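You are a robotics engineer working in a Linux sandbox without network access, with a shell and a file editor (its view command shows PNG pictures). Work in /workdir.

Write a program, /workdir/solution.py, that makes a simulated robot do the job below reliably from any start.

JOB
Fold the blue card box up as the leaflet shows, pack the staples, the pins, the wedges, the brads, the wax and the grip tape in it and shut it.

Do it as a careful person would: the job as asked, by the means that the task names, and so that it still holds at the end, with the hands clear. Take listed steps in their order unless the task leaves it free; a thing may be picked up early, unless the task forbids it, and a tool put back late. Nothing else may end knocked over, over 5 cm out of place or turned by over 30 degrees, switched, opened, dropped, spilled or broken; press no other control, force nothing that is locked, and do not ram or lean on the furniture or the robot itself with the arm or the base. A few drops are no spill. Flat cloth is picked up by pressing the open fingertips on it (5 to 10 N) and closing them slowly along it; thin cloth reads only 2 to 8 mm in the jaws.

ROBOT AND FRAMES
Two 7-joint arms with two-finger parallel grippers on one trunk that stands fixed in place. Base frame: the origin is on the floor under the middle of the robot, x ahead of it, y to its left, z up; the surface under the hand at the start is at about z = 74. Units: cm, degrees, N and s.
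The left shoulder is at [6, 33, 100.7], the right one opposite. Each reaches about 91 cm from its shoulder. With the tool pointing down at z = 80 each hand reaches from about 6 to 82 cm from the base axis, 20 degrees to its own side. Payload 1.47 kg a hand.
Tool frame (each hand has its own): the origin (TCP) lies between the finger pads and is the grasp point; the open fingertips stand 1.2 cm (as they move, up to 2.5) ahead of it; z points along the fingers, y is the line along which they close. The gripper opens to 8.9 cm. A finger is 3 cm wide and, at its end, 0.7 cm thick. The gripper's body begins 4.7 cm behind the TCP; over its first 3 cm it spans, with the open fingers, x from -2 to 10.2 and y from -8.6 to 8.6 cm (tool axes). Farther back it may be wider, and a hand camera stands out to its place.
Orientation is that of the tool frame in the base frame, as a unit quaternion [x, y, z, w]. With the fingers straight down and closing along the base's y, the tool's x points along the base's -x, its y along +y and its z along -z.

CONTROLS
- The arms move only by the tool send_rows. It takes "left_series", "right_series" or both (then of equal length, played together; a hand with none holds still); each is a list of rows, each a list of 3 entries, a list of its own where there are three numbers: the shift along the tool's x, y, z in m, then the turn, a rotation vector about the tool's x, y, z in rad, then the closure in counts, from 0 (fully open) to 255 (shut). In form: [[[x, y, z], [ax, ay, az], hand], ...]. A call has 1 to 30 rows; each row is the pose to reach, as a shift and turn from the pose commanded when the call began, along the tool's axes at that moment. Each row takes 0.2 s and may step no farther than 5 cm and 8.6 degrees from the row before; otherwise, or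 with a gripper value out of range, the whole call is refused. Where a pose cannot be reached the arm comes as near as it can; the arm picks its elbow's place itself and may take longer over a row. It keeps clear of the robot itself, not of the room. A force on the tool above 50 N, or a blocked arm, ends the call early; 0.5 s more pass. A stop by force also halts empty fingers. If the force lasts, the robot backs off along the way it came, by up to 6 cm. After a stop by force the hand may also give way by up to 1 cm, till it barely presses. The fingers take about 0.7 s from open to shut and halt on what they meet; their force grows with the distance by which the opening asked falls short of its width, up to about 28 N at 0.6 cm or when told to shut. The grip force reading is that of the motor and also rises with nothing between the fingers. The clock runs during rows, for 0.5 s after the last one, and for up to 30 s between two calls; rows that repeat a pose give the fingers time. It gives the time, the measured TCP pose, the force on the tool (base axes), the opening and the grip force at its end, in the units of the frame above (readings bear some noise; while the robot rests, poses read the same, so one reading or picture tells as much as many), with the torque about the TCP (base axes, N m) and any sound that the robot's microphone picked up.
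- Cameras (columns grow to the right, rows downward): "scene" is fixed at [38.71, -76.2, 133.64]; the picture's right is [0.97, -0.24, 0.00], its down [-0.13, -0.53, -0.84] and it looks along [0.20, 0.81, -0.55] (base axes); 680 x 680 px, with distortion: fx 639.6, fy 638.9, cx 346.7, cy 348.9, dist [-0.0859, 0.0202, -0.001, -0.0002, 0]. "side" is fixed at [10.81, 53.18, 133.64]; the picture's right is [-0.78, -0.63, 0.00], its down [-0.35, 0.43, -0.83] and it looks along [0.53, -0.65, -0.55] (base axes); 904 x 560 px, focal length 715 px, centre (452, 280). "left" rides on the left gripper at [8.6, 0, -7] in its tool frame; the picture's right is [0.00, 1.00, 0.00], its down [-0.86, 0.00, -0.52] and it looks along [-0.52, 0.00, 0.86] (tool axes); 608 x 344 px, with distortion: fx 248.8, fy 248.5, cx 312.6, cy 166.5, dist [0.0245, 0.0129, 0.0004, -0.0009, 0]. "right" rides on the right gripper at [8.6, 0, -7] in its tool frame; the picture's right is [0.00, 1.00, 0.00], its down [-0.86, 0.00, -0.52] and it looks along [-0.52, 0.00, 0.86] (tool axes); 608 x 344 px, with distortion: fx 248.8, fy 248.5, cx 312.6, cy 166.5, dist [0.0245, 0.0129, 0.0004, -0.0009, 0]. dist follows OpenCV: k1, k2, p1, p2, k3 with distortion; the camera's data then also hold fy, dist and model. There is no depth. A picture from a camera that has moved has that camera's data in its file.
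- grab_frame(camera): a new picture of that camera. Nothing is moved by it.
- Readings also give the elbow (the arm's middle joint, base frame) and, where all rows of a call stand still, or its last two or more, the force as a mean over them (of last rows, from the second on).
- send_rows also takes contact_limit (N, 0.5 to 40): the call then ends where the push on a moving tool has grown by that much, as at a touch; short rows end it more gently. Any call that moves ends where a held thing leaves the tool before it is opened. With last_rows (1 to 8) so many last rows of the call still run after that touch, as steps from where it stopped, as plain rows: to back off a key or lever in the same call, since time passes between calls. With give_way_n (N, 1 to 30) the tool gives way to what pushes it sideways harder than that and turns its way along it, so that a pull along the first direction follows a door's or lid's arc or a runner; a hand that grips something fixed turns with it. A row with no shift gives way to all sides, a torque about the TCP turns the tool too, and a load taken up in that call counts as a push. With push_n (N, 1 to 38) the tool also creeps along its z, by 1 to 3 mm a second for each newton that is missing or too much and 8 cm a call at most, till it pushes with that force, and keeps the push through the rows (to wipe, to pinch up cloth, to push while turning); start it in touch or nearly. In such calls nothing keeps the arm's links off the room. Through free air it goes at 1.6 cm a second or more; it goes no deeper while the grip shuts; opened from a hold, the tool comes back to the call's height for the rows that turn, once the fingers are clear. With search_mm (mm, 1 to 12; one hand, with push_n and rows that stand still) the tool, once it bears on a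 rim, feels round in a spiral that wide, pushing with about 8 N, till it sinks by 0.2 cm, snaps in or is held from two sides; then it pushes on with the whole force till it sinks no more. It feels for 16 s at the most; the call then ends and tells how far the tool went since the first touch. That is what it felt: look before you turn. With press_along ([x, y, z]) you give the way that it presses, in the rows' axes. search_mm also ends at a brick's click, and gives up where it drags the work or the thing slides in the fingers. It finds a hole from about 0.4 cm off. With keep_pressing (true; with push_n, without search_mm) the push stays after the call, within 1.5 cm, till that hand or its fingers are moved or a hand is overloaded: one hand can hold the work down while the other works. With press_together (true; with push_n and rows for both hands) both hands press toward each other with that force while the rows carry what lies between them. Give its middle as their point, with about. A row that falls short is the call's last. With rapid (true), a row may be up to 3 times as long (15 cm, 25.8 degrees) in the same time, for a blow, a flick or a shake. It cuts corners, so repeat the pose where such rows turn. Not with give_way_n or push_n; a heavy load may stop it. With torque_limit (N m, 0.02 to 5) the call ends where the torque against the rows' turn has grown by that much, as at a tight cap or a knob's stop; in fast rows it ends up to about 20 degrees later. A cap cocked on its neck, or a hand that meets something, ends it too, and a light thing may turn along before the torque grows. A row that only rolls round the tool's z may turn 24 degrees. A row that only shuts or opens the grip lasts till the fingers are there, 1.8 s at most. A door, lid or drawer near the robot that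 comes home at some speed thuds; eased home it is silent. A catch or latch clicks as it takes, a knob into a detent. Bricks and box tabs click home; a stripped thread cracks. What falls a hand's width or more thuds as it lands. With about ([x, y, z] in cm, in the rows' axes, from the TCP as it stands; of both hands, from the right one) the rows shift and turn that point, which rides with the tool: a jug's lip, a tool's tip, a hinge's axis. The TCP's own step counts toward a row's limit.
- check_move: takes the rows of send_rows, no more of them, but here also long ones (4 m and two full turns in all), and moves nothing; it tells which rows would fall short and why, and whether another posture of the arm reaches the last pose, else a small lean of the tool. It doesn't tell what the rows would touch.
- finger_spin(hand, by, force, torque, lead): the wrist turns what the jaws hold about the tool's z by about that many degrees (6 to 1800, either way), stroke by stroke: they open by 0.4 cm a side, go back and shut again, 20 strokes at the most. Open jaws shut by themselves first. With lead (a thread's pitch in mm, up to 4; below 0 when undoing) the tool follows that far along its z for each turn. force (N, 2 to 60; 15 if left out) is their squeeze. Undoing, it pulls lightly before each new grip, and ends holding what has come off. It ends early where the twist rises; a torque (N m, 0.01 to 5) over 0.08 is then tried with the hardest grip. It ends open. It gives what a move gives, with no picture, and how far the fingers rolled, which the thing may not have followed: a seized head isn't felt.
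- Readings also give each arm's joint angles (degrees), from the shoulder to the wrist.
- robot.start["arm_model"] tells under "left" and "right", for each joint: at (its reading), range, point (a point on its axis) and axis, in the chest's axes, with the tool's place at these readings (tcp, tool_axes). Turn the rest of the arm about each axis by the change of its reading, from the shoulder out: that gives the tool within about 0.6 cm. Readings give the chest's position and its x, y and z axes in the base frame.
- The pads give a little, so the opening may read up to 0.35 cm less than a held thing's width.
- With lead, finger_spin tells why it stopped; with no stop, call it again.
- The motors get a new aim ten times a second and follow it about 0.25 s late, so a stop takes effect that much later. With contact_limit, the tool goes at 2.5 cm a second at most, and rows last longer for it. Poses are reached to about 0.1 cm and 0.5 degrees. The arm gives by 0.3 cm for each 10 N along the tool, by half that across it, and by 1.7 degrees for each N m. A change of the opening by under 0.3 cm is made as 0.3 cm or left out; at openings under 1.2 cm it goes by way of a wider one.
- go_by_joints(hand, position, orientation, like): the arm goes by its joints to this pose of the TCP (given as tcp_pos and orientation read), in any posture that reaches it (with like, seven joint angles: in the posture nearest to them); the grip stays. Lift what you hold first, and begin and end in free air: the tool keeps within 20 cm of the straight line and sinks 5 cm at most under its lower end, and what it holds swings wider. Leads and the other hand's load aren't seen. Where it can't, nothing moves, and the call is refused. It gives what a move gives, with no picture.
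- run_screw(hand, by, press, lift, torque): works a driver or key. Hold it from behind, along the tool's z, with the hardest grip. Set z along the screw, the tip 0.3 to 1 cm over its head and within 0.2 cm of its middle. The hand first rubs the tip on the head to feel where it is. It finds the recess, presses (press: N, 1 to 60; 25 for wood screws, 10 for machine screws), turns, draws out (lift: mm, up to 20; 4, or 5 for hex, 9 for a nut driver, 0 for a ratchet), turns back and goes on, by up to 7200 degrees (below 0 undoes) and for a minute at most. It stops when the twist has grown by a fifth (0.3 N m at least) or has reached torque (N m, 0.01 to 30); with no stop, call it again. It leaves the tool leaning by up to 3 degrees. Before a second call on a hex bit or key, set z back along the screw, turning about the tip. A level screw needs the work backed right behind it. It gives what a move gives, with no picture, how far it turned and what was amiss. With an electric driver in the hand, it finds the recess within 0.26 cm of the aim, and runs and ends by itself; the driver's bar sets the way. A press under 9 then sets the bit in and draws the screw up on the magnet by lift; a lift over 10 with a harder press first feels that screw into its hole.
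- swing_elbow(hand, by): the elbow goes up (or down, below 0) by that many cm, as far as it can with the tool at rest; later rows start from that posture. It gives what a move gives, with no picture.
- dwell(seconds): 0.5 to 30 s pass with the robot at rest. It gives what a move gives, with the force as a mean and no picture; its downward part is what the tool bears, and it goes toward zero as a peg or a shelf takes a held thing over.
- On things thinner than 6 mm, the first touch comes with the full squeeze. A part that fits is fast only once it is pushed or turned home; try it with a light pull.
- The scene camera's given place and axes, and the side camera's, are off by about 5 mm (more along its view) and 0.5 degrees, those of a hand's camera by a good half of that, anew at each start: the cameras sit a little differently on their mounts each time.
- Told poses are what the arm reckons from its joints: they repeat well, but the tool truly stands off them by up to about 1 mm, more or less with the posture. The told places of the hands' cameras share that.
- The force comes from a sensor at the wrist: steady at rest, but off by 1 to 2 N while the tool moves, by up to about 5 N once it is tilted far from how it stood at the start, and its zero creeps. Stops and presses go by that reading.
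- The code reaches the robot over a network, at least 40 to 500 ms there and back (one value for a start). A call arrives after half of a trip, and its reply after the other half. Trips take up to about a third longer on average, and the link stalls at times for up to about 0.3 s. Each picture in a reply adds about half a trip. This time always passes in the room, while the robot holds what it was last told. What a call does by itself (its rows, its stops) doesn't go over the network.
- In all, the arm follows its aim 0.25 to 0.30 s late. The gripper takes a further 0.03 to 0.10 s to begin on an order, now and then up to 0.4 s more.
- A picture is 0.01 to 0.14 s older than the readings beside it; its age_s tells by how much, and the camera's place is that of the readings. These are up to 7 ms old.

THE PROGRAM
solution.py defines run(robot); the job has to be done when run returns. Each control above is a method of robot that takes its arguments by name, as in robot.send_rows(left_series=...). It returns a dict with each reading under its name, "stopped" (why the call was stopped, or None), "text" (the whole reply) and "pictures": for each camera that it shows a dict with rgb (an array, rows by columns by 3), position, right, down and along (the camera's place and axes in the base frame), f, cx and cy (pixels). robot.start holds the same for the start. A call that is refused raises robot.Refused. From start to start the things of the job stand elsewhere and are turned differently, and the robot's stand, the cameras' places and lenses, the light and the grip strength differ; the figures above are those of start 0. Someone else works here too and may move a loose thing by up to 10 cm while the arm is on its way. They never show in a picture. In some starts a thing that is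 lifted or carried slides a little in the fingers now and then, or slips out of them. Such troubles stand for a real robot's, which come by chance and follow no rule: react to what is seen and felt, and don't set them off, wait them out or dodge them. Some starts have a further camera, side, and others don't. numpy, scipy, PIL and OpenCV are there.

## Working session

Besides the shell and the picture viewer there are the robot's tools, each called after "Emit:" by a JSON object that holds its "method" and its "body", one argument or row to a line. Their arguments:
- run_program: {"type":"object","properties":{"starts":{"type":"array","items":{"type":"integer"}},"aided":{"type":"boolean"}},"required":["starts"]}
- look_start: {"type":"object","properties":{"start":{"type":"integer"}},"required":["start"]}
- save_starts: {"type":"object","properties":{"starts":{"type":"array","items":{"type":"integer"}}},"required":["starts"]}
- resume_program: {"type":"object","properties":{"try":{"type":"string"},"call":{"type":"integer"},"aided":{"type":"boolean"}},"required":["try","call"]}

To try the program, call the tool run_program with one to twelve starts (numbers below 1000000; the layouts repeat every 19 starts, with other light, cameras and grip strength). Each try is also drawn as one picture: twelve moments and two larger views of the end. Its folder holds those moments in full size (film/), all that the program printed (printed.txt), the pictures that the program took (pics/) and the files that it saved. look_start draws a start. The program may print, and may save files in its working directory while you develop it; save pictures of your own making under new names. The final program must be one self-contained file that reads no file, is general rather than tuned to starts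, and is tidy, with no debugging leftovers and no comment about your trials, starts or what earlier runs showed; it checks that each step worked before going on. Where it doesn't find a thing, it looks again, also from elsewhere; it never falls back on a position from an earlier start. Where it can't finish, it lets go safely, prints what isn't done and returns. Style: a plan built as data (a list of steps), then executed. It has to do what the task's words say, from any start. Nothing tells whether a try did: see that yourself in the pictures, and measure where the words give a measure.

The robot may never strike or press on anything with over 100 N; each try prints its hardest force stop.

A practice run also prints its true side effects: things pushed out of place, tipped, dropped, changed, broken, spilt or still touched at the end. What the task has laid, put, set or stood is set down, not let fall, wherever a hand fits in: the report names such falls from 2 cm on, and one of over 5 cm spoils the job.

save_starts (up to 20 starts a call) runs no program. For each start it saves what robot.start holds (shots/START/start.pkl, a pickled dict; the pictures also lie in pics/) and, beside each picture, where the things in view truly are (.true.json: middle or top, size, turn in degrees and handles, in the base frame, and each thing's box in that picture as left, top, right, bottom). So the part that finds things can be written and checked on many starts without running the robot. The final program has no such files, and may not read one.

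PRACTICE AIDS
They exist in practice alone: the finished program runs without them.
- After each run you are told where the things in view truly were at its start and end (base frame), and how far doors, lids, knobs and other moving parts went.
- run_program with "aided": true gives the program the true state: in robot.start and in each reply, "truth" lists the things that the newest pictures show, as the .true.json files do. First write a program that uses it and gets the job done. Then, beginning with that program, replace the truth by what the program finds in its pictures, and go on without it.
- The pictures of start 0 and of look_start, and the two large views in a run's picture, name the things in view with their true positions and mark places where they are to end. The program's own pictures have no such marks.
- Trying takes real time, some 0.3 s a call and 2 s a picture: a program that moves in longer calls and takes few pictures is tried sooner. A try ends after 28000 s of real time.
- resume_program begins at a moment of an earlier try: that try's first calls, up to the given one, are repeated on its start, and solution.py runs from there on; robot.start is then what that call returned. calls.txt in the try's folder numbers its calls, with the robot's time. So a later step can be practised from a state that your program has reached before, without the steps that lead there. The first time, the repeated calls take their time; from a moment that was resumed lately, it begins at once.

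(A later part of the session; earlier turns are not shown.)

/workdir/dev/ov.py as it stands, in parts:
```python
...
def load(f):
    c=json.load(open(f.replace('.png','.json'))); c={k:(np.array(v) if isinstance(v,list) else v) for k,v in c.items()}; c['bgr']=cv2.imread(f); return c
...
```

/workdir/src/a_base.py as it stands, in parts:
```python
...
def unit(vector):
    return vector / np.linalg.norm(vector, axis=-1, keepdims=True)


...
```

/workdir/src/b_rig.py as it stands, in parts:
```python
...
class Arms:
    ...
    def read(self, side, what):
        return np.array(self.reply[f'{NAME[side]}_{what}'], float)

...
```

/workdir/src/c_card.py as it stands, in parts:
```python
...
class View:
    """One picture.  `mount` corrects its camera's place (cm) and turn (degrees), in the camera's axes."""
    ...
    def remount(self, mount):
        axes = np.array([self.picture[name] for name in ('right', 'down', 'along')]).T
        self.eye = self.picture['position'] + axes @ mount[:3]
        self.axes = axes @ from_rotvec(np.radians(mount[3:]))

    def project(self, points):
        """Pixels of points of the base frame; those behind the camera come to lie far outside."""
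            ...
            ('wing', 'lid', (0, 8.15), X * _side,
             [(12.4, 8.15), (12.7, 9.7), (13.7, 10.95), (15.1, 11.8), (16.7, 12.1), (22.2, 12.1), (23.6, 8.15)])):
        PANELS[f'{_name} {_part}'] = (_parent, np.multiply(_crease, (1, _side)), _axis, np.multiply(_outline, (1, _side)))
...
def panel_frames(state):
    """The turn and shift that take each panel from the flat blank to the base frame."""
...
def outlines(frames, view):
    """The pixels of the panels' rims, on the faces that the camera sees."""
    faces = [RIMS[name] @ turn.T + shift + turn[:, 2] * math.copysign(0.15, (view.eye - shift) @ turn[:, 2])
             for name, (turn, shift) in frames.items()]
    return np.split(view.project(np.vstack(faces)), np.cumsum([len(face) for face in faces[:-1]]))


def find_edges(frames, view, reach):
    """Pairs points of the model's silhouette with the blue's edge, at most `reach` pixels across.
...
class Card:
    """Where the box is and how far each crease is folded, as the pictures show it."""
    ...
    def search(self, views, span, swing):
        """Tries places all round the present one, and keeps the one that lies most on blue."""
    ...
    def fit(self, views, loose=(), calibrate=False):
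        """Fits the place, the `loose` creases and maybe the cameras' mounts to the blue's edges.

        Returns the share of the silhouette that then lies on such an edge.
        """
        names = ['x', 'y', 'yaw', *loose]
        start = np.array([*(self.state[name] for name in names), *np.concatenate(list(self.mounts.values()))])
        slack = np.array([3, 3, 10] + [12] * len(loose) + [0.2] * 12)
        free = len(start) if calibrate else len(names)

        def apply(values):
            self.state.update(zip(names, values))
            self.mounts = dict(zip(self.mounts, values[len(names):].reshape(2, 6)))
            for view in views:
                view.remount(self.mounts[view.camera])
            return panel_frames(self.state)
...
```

View /tmp/m.png

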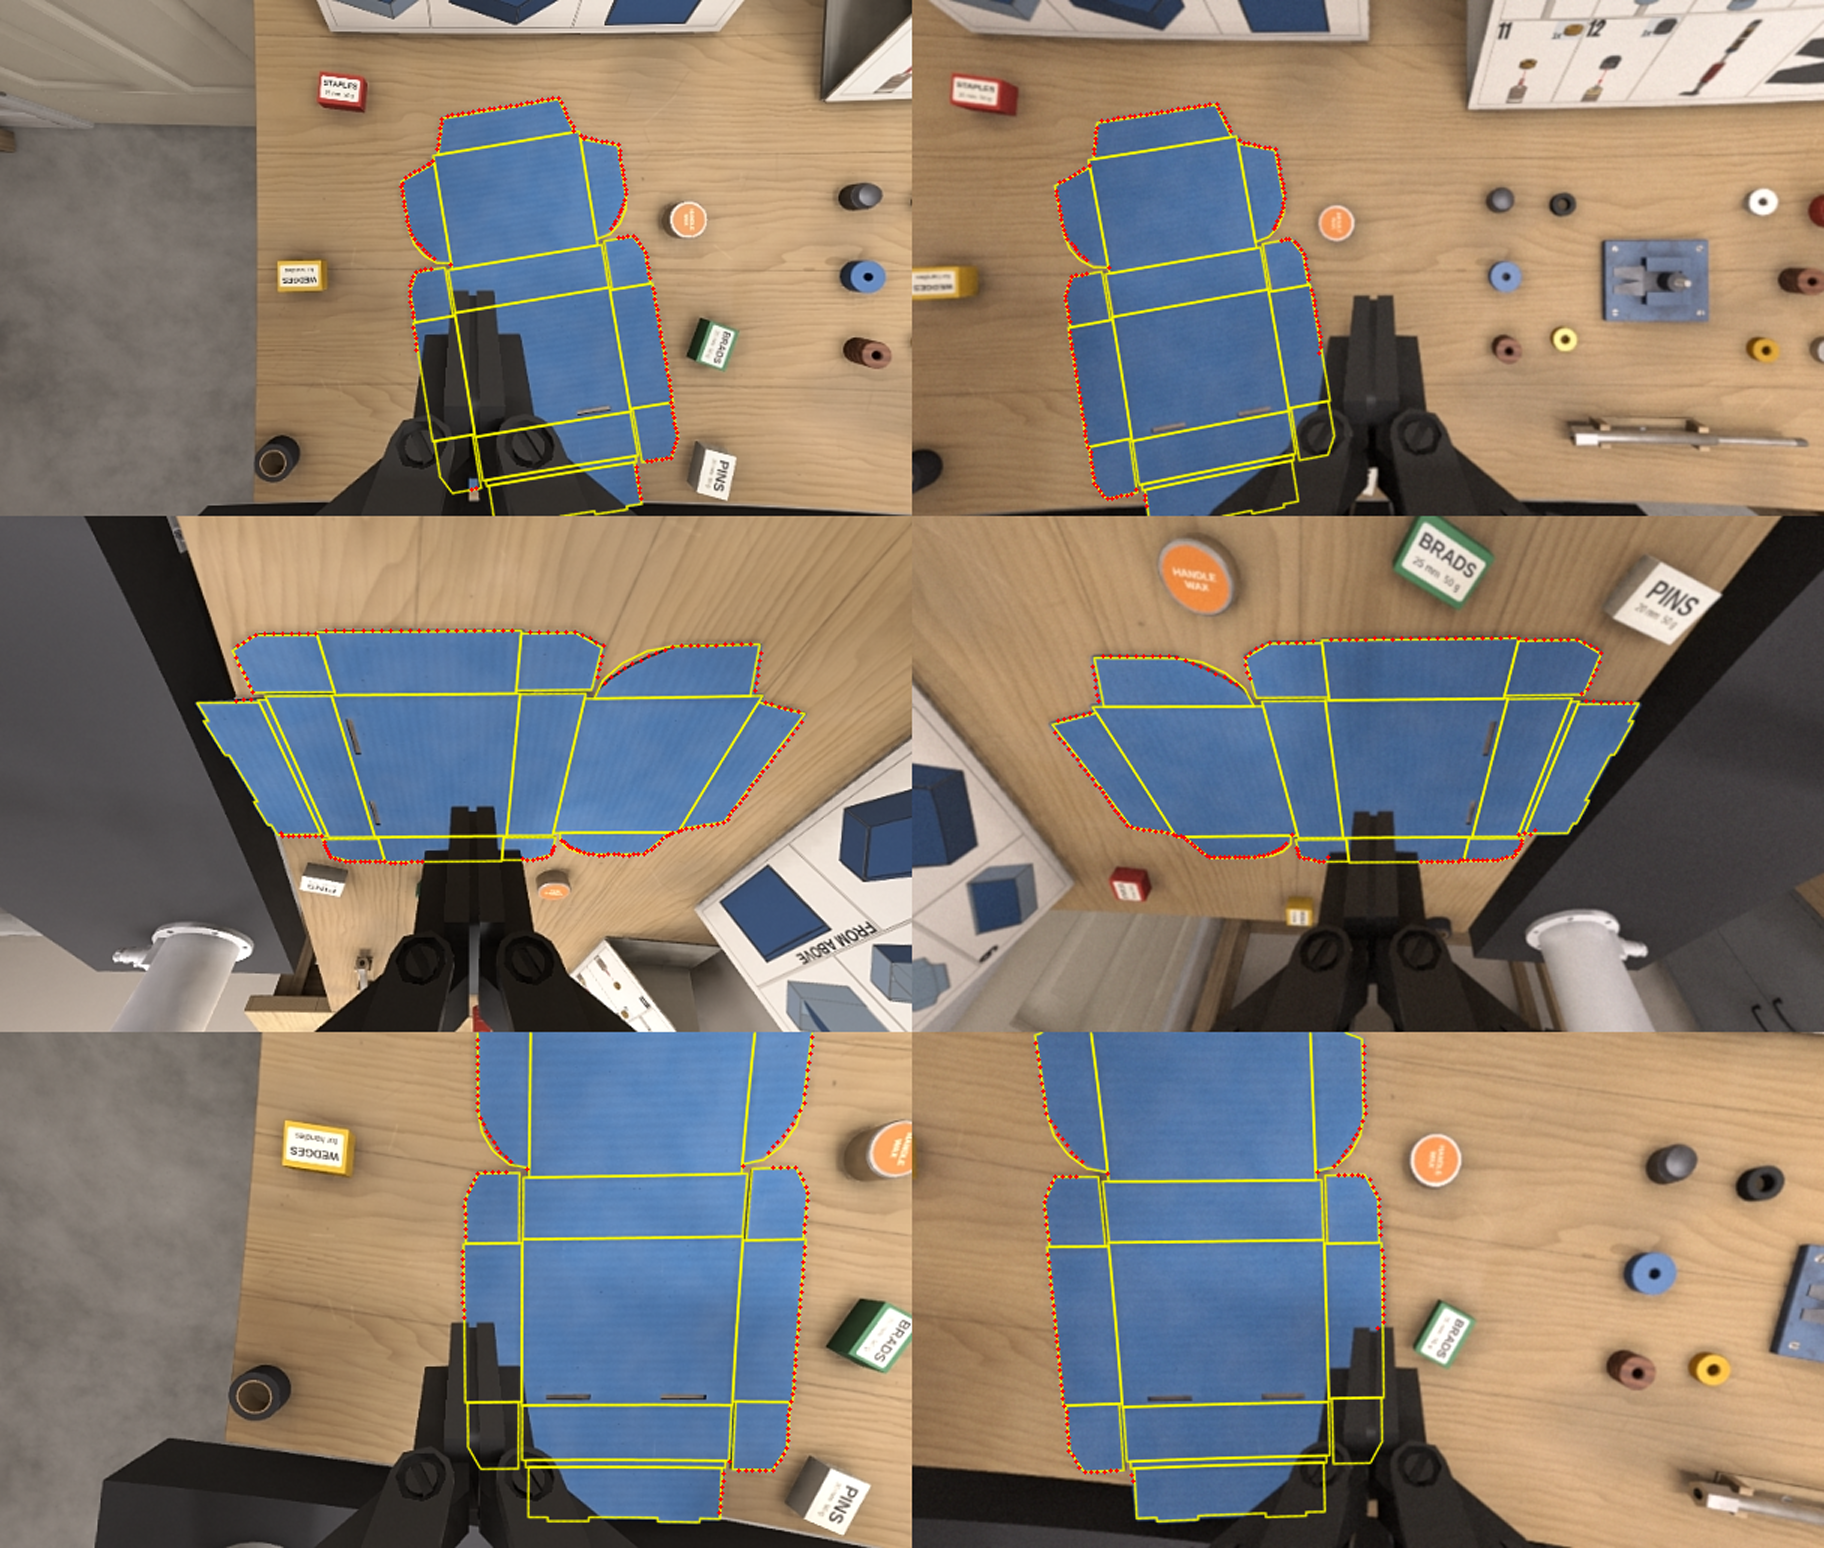

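```bash
cd /workdir/dev; cat > /tmp/t.py <<'E'
__name__='x'
exec(open('/workdir/dev/t1.py').read())
from scipy.optimize import least_squares
allp=np.vstack(list(RIMS.values())); acc={}
for d in sorted(glob.glob('/workdir/runs/033*')):
    pics,T=pickle.load(open(d+'/pics.pkl','rb')); b=[t for t in T if t['name']=='blue card box'][0]
    V=[[View(dict(P[n]),n) for n in('left','right')] for P in pics]; vs=sum(V,[])
    c=Card(); c.search(V[1],20,60); c.fit(V[1]); c.fit(vs,calibrate=True); c.fit(vs,calibrate=True)
    fr=panel_frames(c.state); pairs=[find_edges(fr,v,4) for v in vs]; F={id(v):(v.picture['f'],v.picture['fy'],v.picture['cx'],v.picture['cy']) for v in vs}
    def res(p,parts=False):
        global TABLE
        TABLE=74+p[3]; st={**c.state,'x':p[0],'y':p[1],'yaw':p[2]}; fr=panel_frames(st); out=[]
        for v,(n,no,e,_) in zip(vs,pairs):
            m=p[5:14] if v.camera=='left' else p[14:23]; v.remount(m[:6]); f=F[id(v)]; v.picture.update(f=f[0]*(1+m[6]/100),fy=f[1]*(1+m[6]/100),cx=f[2]+m[7],cy=f[3]+m[8])
            out.append(((np.vstack(outlines(fr,v))[n]-e)*no).sum(1)+p[4])
        return out if parts else np.r_[np.concatenate(out),p[3:]*.5]
    p0=np.r_[c.state['x'],c.state['y'],c.state['yaw'],0,0,c.mounts['left'],0,0,0,c.mounts['right'],0,0,0]
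    r=least_squares(res,p0,loss='soft_l1',f_scale=.5); p=r.x
    print(d[-7:],np.round([p[0]-b['centre'][0],p[1]-b['centre'][1],p[2]-b['yaw']-90,p[3],p[4]],2),p[5:14].round(2),p[14:].round(2),np.median(abs(res(p0))).round(2),np.median(abs(r.fun)).round(2))
    ms=res(p,True); fr=panel_frames({**c.state,'x':p[0],'y':p[1],'yaw':p[2]})
    for v,(n,no,e,_),m in zip(vs,pairs,ms):
        R,t=fr['floor']; P=allp[n]@R.T+t+[0,0,.15]; tg=unit(allp[n+1]-allp[n]); N=np.stack([tg[:,1],-tg[:,0],0*tg[:,0]],1)
        g=((v.project(P+.1*N@R.T)-v.project(P))*no).sum(1)/.1
        for i,mm,gg,NN in zip(n,m,g,N):
            if abs(gg)>6: acc.setdefault(i,[]).append(-mm/gg*NN[:2]); 
    TABLE=74.
rows=sorted((round(abs(allp[i][1]),1),round(allp[i][0],2),*(np.median(a,0)*[1,np.sign(allp[i][1])]).round(2),len(a)) for i,a in acc.items() if len(a)>6)
seen={}
for v,u,du,dv,n in rows: seen.setdefault((u,v),[]).append((du,dv))
print(' '.join(f'({u:.1f},{v}):{np.mean(x,0)[0]:.2f},{np.mean(x,0)[1]:.2f}' for (u,v),x in sorted(seen.items())[::2]))
E
python3 /tmp/t.py
```

```text
_start0 [ 0.16 -0.01  0.32 -0.06  0.62] [ 0.05  0.03  0.03  0.3  -0.01 -0.3  -0.86  0.74 -1.31] [-0.27 -0.31 -0.05 -0.01 -0.03 -0.13 -0.38 -1.   -0.5 ] 0.25 0.25
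start10 [-0.04  0.03 -0.21 -0.05  0.3 ] [ 0.07  0.21  0.43  0.07  0.06  0.09 -0.12  0.27 -1.05] [-0.05 -0.08  0.37  0.13  0.2   0.11 -0.71 -0.09 -1.14] 0.25 0.22
start11 [ 0.12  0.06  0.61 -0.19  0.53] [ 0.26 -0.25  0.46  0.21  0.44 -0.36 -0.38  0.8  -1.4 ] [-0.72 -0.25  0.88  0.64  0.15 -0.12 -2.39 -3.81 -4.15] 0.25 0.26
start13 [-0.04 -0.03  0.32  0.09  0.35] [ 0.16 -0.14  0.27  0.09  0.25  0.3  -0.14 -0.65 -0.2 ] [-0.06  0.01  0.65  0.14  0.04  0.16 -0.71 -1.63 -1.64] 0.25 0.23
start14 [ 0.04  0.14 -0.39 -0.06  0.24] [ 0.48 -0.32  0.49  0.03  0.18  0.21  0.09  1.53 -1.05] [ 0.14 -0.12 -0.24 -0.14 -0.07 -0.28  0.71 -1.47  0.13] 0.25 0.24
start18 [ 0.11 -0.04  0.81 -0.1   0.48] [ 0.11  0.22  1.48  0.26  0.23 -0.13 -1.14  1.42 -0.88] [ 0.06 -0.05  0.74  0.31  0.09  0.1  -1.9  -1.47 -1.3 ] 0.5 0.3
_start3 [ 0.07 -0.02  0.11 -0.22  0.6 ] [-0.13 -0.38  1.04  0.05 -0.08  0.19 -0.66 -0.97 -1.14] [ 0.03 -0.07  0.92  0.16 -0.24 -0.02 -0.8  -1.45 -0.8 ] 0.25 0.24
_start8 [ 0.01  0.02  0.08 -0.04  0.56] [-0.1  -0.05  0.57  0.07 -0.1   0.26 -0.9  -0.02 -1.22] [-0.43 -0.15  0.62  0.56 -0.25 -0.18 -0.68 -1.36 -2.63] 0.25 0.3
(-17.1,2.9):0.19,0.00 (-17.1,4.1):-0.03,0.00 (-17.1,5.2):-0.03,0.00 (-17.1,6.4):0.16,0.00 (-16.8,0.6):-0.08,0.00 (-16.8,1.7):-0.07,0.00 (-16.8,7.0):-0.07,0.00 (-16.2,8.0):0.00,-0.04 (-15.1,8.0):0.00,0.04 (-14.0,8.0):0.00,0.10 (-12.9,8.0):0.00,0.15 (-12.4,9.4):-0.02,0.00 (-12.4,10.5):-0.02,0.00 (-12.4,11.6):-0.01,0.00 (-12.3,8.3):0.52,0.00 (-11.7,8.6):0.00,0.00 (-11.0,12.9):-0.01,0.02 (-9.9,13.2):0.00,-0.01 (-8.8,13.2):0.00,-0.01 (-7.7,13.2):0.00,-0.01 (-6.6,13.4):0.00,-0.11 (-5.4,13.4):0.00,-0.02 (-4.2,13.4):0.00,-0.01 (-3.0,13.4):0.00,-0.01 (-1.8,13.4):0.00,-0.01 (-0.6,13.4):0.00,-0.01 (0.6,13.4):0.00,0.00 (1.8,13.4):0.00,0.00 (3.0,13.4):0.00,0.00 (4.2,13.4):0.00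,0.00 (5.4,13.4):0.00,0.01 (7.2,13.2):0.00,0.01 (8.3,13.2):0.00,0.01 (9.5,13.2):0.00,0.01 (10.6,12.9):0.01,0.01 (11.6,12.4):0.02,0.04 (12.1,10.5):-0.04,0.00 (12.1,11.6):-0.04,0.00 (12.3,8.2):0.00,0.04 (13.0,10.1):0.20,-0.16 (13.7,11.0):0.21,-0.36 (14.6,11.5):0.20,-0.33 (15.6,11.9):0.05,-0.24 (16.7,12.1):0.00,0.00 (17.8,12.1):0.00,0.02 (18.9,12.1):0.00,0.01 (20.0,12.1):0.00,0.02 (21.1,12.1):0.00,0.02 (22.2,12.1):-0.10,-0.03 (22.6,11.0):0.02,0.01 (23.0,9.8):0.06,0.02 (23.4,8.7):0.09,0.03 (24.4,7.6):0.02,0.07 (25.6,7.3):0.01,0.04 (26.6,7.0):0.01,0.03 (27.8,6.7):0.01,0.01 (28.3,0.6):0.03,0.00 (28.3,1.8):0.03,0.00 (28.3,3.0):0.02,0.00 (28.3,4.1):0.03,0.00 (28.3,5.3):0.03,0.00 (28.3,6.5):-0.36,0.00
```

```bash
cd /workdir/src; python3 - <<'E'
s=open('c_card.py').read()
s=s.replace("[(12.4, 8.15), (12.7, 9.7), (13.7, 10.95), (15.1, 11.8), (16.7, 12.1), (22.2, 12.1), (23.6, 8.15)]","[(12.4, 8.15), (12.8, 9.5), (14.3, 10.95), (16.7, 12.1), (22.2, 12.1), (23.7, 8.15)]")
s=s.replace("+ [0.2] * 12)","+ [0.2, 0.2, 0.5, 0.2, 0.2, 0.2] * 2)")
open('c_card.py','w').write(s)
E
cd ../dev; cat > /tmp/t.py <<'E'
__name__='x'
exec(open('/workdir/dev/t1.py').read())
import json
def truth(k):
    T={}
    for f in glob.glob(f'/workdir/shots/{k}/pics/*.true.json'):
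        J=json.load(open(f)); J=J if isinstance(J,list) else J['things']
        for t in J: T[t['name']]=t
    return T
names=['staples','pins','wedges','brads','wax','grip tape']
cols=[]
for k in range(19):
    T=truth(k); S=pickle.load(open(f'/workdir/shots/{k}/start.pkl','rb')); Ps=[S['pictures']]
    if glob.glob(f'/workdir/runs/033_start{k}'): Ps=pickle.load(open(f'/workdir/runs/033_start{k}/pics.pkl','rb'))[0]
    col=[]
    for n in names:
        best=None
        for P in Ps:
            for c in('left','right'):
                v=View(P[c],c)
                if n not in T: continue
                p=np.array(T[n]['centre']); uv=v.project(p); d=(p-v.eye)@v.axes[:,2]
                if 20<uv[0]<588 and 20<uv[1]<324 and (best is None or d<best[0]) and (n=='grip tape' or v.dark[int(uv[1])-5:int(uv[1])+5,int(uv[0])-5:int(uv[0])+5].mean()<.5): best=(d,uv,v)
        if best:
            d,uv,v=best; s=45/(250/d*4.5); col.append(cv2.warpAffine(v.rgb[:,:,::-1].astype(np.uint8),np.array([[s,0,45-uv[0]*s],[0,s,45-uv[1]*s]]),(90,90),flags=cv2.INTER_CUBIC))
        else: col.append(np.zeros((90,90,3),np.uint8))
    cols.append(np.vstack(col))
cv2.imwrite('/tmp/m.png',np.hstack(cols))
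print({n:(t['size'],) for n,t in T.items() if 'size' in t})
E
python3 /tmp/t.py
```

```text
{'blue card box': ([17.3, 13.8, 0.3],), 'staples': ([4.6, 3.2, 1.8],), 'blue card box inside': ([14.6, 10.1],), 'pins': ([4.6, 3.2, 1.8],), 'wedges': ([4.6, 3.2, 1.8],), 'brads': ([4.6, 3.2, 1.8],), 'wax': ([4.0, 4.0, 1.8],), 'grip tape': ([4.0, 4.0, 1.8],)}
```

View /tmp/m.png

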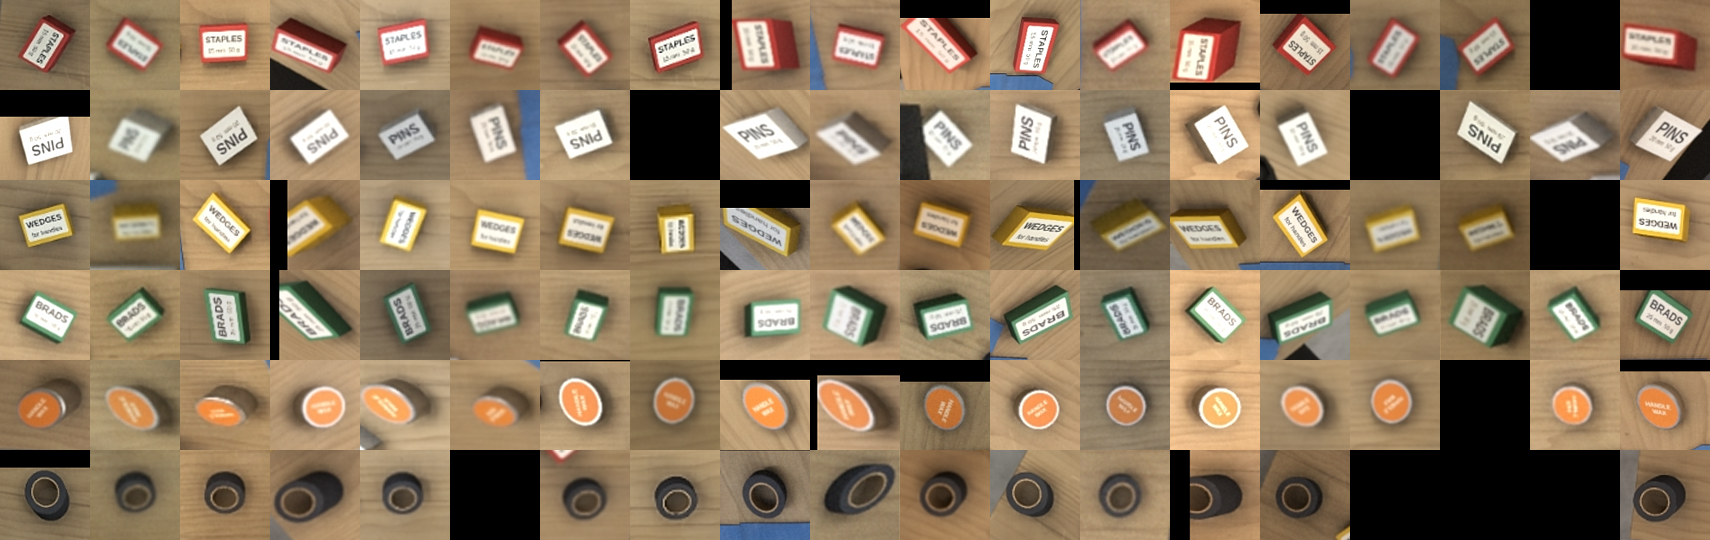

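```bash
cd /workdir/runs; for r in 01[5-9]* 02[0-5]*; do echo "== $r"; grep -A3 "^def hold_base" $r/solution.py | head -1; sed -n '/^def run/,$p' $r/solution.py | tail -n +2 | cut -c1-200; done | head -130
```

```text
== 015_start17
def hold_base(g,o,u,v,R,force=22,W=6):
    g=Lab2(robot,'014_start17')
    g.seq(step=3,left=[([0,4,12],FAR,0,0),([-4,14,12],FAR,6,0)],right=[([0,-13,12],FAR,5,0)])
    hold_base(g,'right',9.3,-1.5,FAR)
    fold_ear(g,1,-1,1.6); g.look('left ear')
    let_go(g,'right')
    g.seq(step=3,left=[([0,14,12],FAR,6,0)],right=[([-4,-14,12],FAR,6,0)])
    hold_base(g,'left',9.3,1.5,FAR)
    fold_ear(g,-1,-1,2.2); g.look('right ear',('scene','side'))
== 016_start17
def hold_base(g,o,u,v,R,force=22,W=6):
    g=Lab2(robot,'014_start17')
    g.seq(step=3,left=[([0,4,12],FAR,0,0),([-4,14,12],FAR,6,0)],right=[([0,-13,12],FAR,5,0)])
    hold_base(g,'right',9.3,-3,FAR,20)
    fold_ear(g,1,-1); g.look('left ear')
    g.seq(step=3,left=[([-4,14,12],FAR,6,0)])
    let_go(g,'right')
    g.seq(step=3,left=[([0,14,12],FAR,6,0)],right=[([-4,-14,12],FAR,6,0)])
    hold_base(g,'left',9.3,3,FAR,20)
    fold_ear(g,-1,-1); g.look('right ear',('scene','side'))
    g.seq(step=3,right=[([-4,-14,12],FAR,6,0)])
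    let_go(g,'left'); g.look('',rebox=True)
    g.seq(step=3,left=[([-4,14,12],FAR,6,0)])
    hold_base(g,'right',5,-0.5,lean(FAR,du=15),20)
    fold_front(g,1); g.look('done',('scene','side'))
== 017_start17
def hold_base(g,o,u,v,R,force=22,W=6):
    g=Lab2(robot,'016_start17'); g.look('',rebox=True)
    fold_front(g,1); g.look('done',('scene','side'))
== 018_start17
def hold_base(g,o,u,v,R,force=22,W=6):
    g=Lab2(robot,'016_start17'); g.look('',rebox=True)
    fold_front(g,1); g.look('done',('scene','side'))
== 019_start17
def hold_base(g,o,u,v,R,force=22,W=6):
    g=Lab2(robot,'016_start17'); g.look('',rebox=True)
    fold_front(g,1); g.look('done',('scene','side'))
== 020_start17
def hold_base(g,o,u,v,R,force=22,W=6):
    g=Lab2(robot,'016_start17'); g.look('',rebox=True)
    fold_front(g,1); g.look('done',('scene','side'))
== 021_start17
def hold_base(g,o,u,v,R,force=22,W=6):
    g=Lab2(robot,'016_start17'); g.look('',rebox=True)
    fold_front(g,1); g.look('done',('scene','side'))
== 022_start17
def hold_base(g,o,u,v,R,force=22,W=6):
    g=Lab2(robot,'021_start17'); g.look('',rebox=True)
    roll(g,1); g.look('done',('scene','side'))
== 023_start17
def hold_base(g,o,u,v,R,force=22,W=6):
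    g=Lab2(robot,'022_start17'); s=1
    h=HAND[s]; o=HAND[-s]; S=SIDE[s]; L=lambda a:lean(S,du=-a); B=s; F=-s
    def at(u,w,l=35,W=5,f=F): return ([u,0,w],L(l),W,f)
    g.seq(hold=1,step=0.4,**{h:[at(-4.7,2.6,0,2.4,B)]}); g.rp(h); g.look('e-60')
    g.seq(hold=2,step=0.3,**{h:[at(-5.2,2.65,0,1.9,B)]}); g.rp(h); g.look('e-70')
    g.seq(hold=2,step=0.3,**{h:[at(-5.7,2.65,0,1.4,B)]}); g.rp(h); g.look('e-80')
    g.seq(hold=4,step=0.5,**{h:[([-6.6,0,2.65],L(0),0,0)]}); g.rp(h); g.look('pinched')
    g.seq(hold=4,step=0.5,**{h:[([-6.6,0,2.65],L(0),1.0,0)]}); g.rp(h); g.look('loose')
    g.seq(hold=2,step=0.3,**{h:[([-6.6,0,1.2],L(0),1.0,0)]}); g.rp(h); g.look('slid')
    g.seq(hold=4,step=0.5,**{h:[([-6.6,0,1.2],L(0),0,0)]}); g.rp(h); g.look('pinched')
    g.seq(hold=2,step=0.5,**{h:[([-6.6,0,1.6],L(0),4,0)]}); g.look('opened')
    g.seq(step=2,**{h:[([-6.6,0,12],L(0),4,0)]}); g.look('done',('scene','left'))
== 024_start17
def hold_base(g,o,u,v,R,force=22,W=6):
    g=Lab2(robot,'022_start17'); s=1
    h=HAND[s]; o=HAND[-s]; S=SIDE[s]; L=lambda a:lean(S,du=-a); B=s; F=-s
    def at(u,w,l=35,W=5,f=F): return ([u,0,w],L(l),W,f)
    g.seq(hold=1,step=0.4,**{h:[at(-4.3,2.9,0,2.8,B)]}); g.rp(h); g.look('e-45')
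    g.seq(hold=1,step=0.3,**{h:[at(-2.9,1.5,0,4.2,B)]}); g.rp(h); g.look('slid')
    g.seq(hold=1,step=0.3,**{h:[at(-2.9,0.7,0,4.2,B)]}); g.rp(h); g.look('low')
    g.seq(hold=2,step=0.3,**{h:[at(-4.5,0.7,0,2.6,B)]}); g.rp(h); g.look('e-70')
    g.seq(hold=2,step=0.3,**{h:[at(-5.5,0.7,0,1.6,B)]}); g.rp(h); g.look('e-80')
    g.seq(hold=4,step=0.5,**{h:[([-6.6,0,0.7],L(0),0,0)]}); g.rp(h); g.look('pinched')
    g.seq(hold=4,step=0.5,**{h:[([-6.6,0,0.7],L(0),1.3,0)]}); g.rp(h); g.look('loose')
    g.seq(hold=2,step=0.5,**{h:[([-6.6,0,0.7],L(0),4,0)]}); g.look('opened')
    g.seq(step=2,**{h:[([-6.6,0,12],L(0),4,0)]}); g.look('done',('scene','left'))
== 025_start17
def hold_base(g,o,u,v,R,force=22,W=6):
    g=Lab2(robot,'024_start17'); S=SIDE[1]
    g.seq(step=2,hold=2,left=[([-6.5,0,8],S,0,0),([-6.5,0,5.8],S,0,0)])
    for w in (5.0,4.6,4.2,3.8):
        g.seq(step=0.2,hold=1,left=[([-6.5,0,w],S,0,0)]); g.rp('left'); g.look('press')
    g.seq(step=1,left=[([-6.5,0,8],S,0,0)]); g.look('pressed')
    let_go(g,'right'); g.seq(step=3,right=[([8,-12,12],FAR,4,0)])
    pinch_front(g,1); g.look('pinched')
    fold_ear(g,-1,1,158); g.look('ear')
    release_front(g,1); g.seq(step=3,left=[([0,14,14],FAR,4,0),([8,14,12],FAR,4,0)])
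    pinch_front(g,-1)
    fold_ear(g,1,1,158); g.look('ear',('scene','side'))
```

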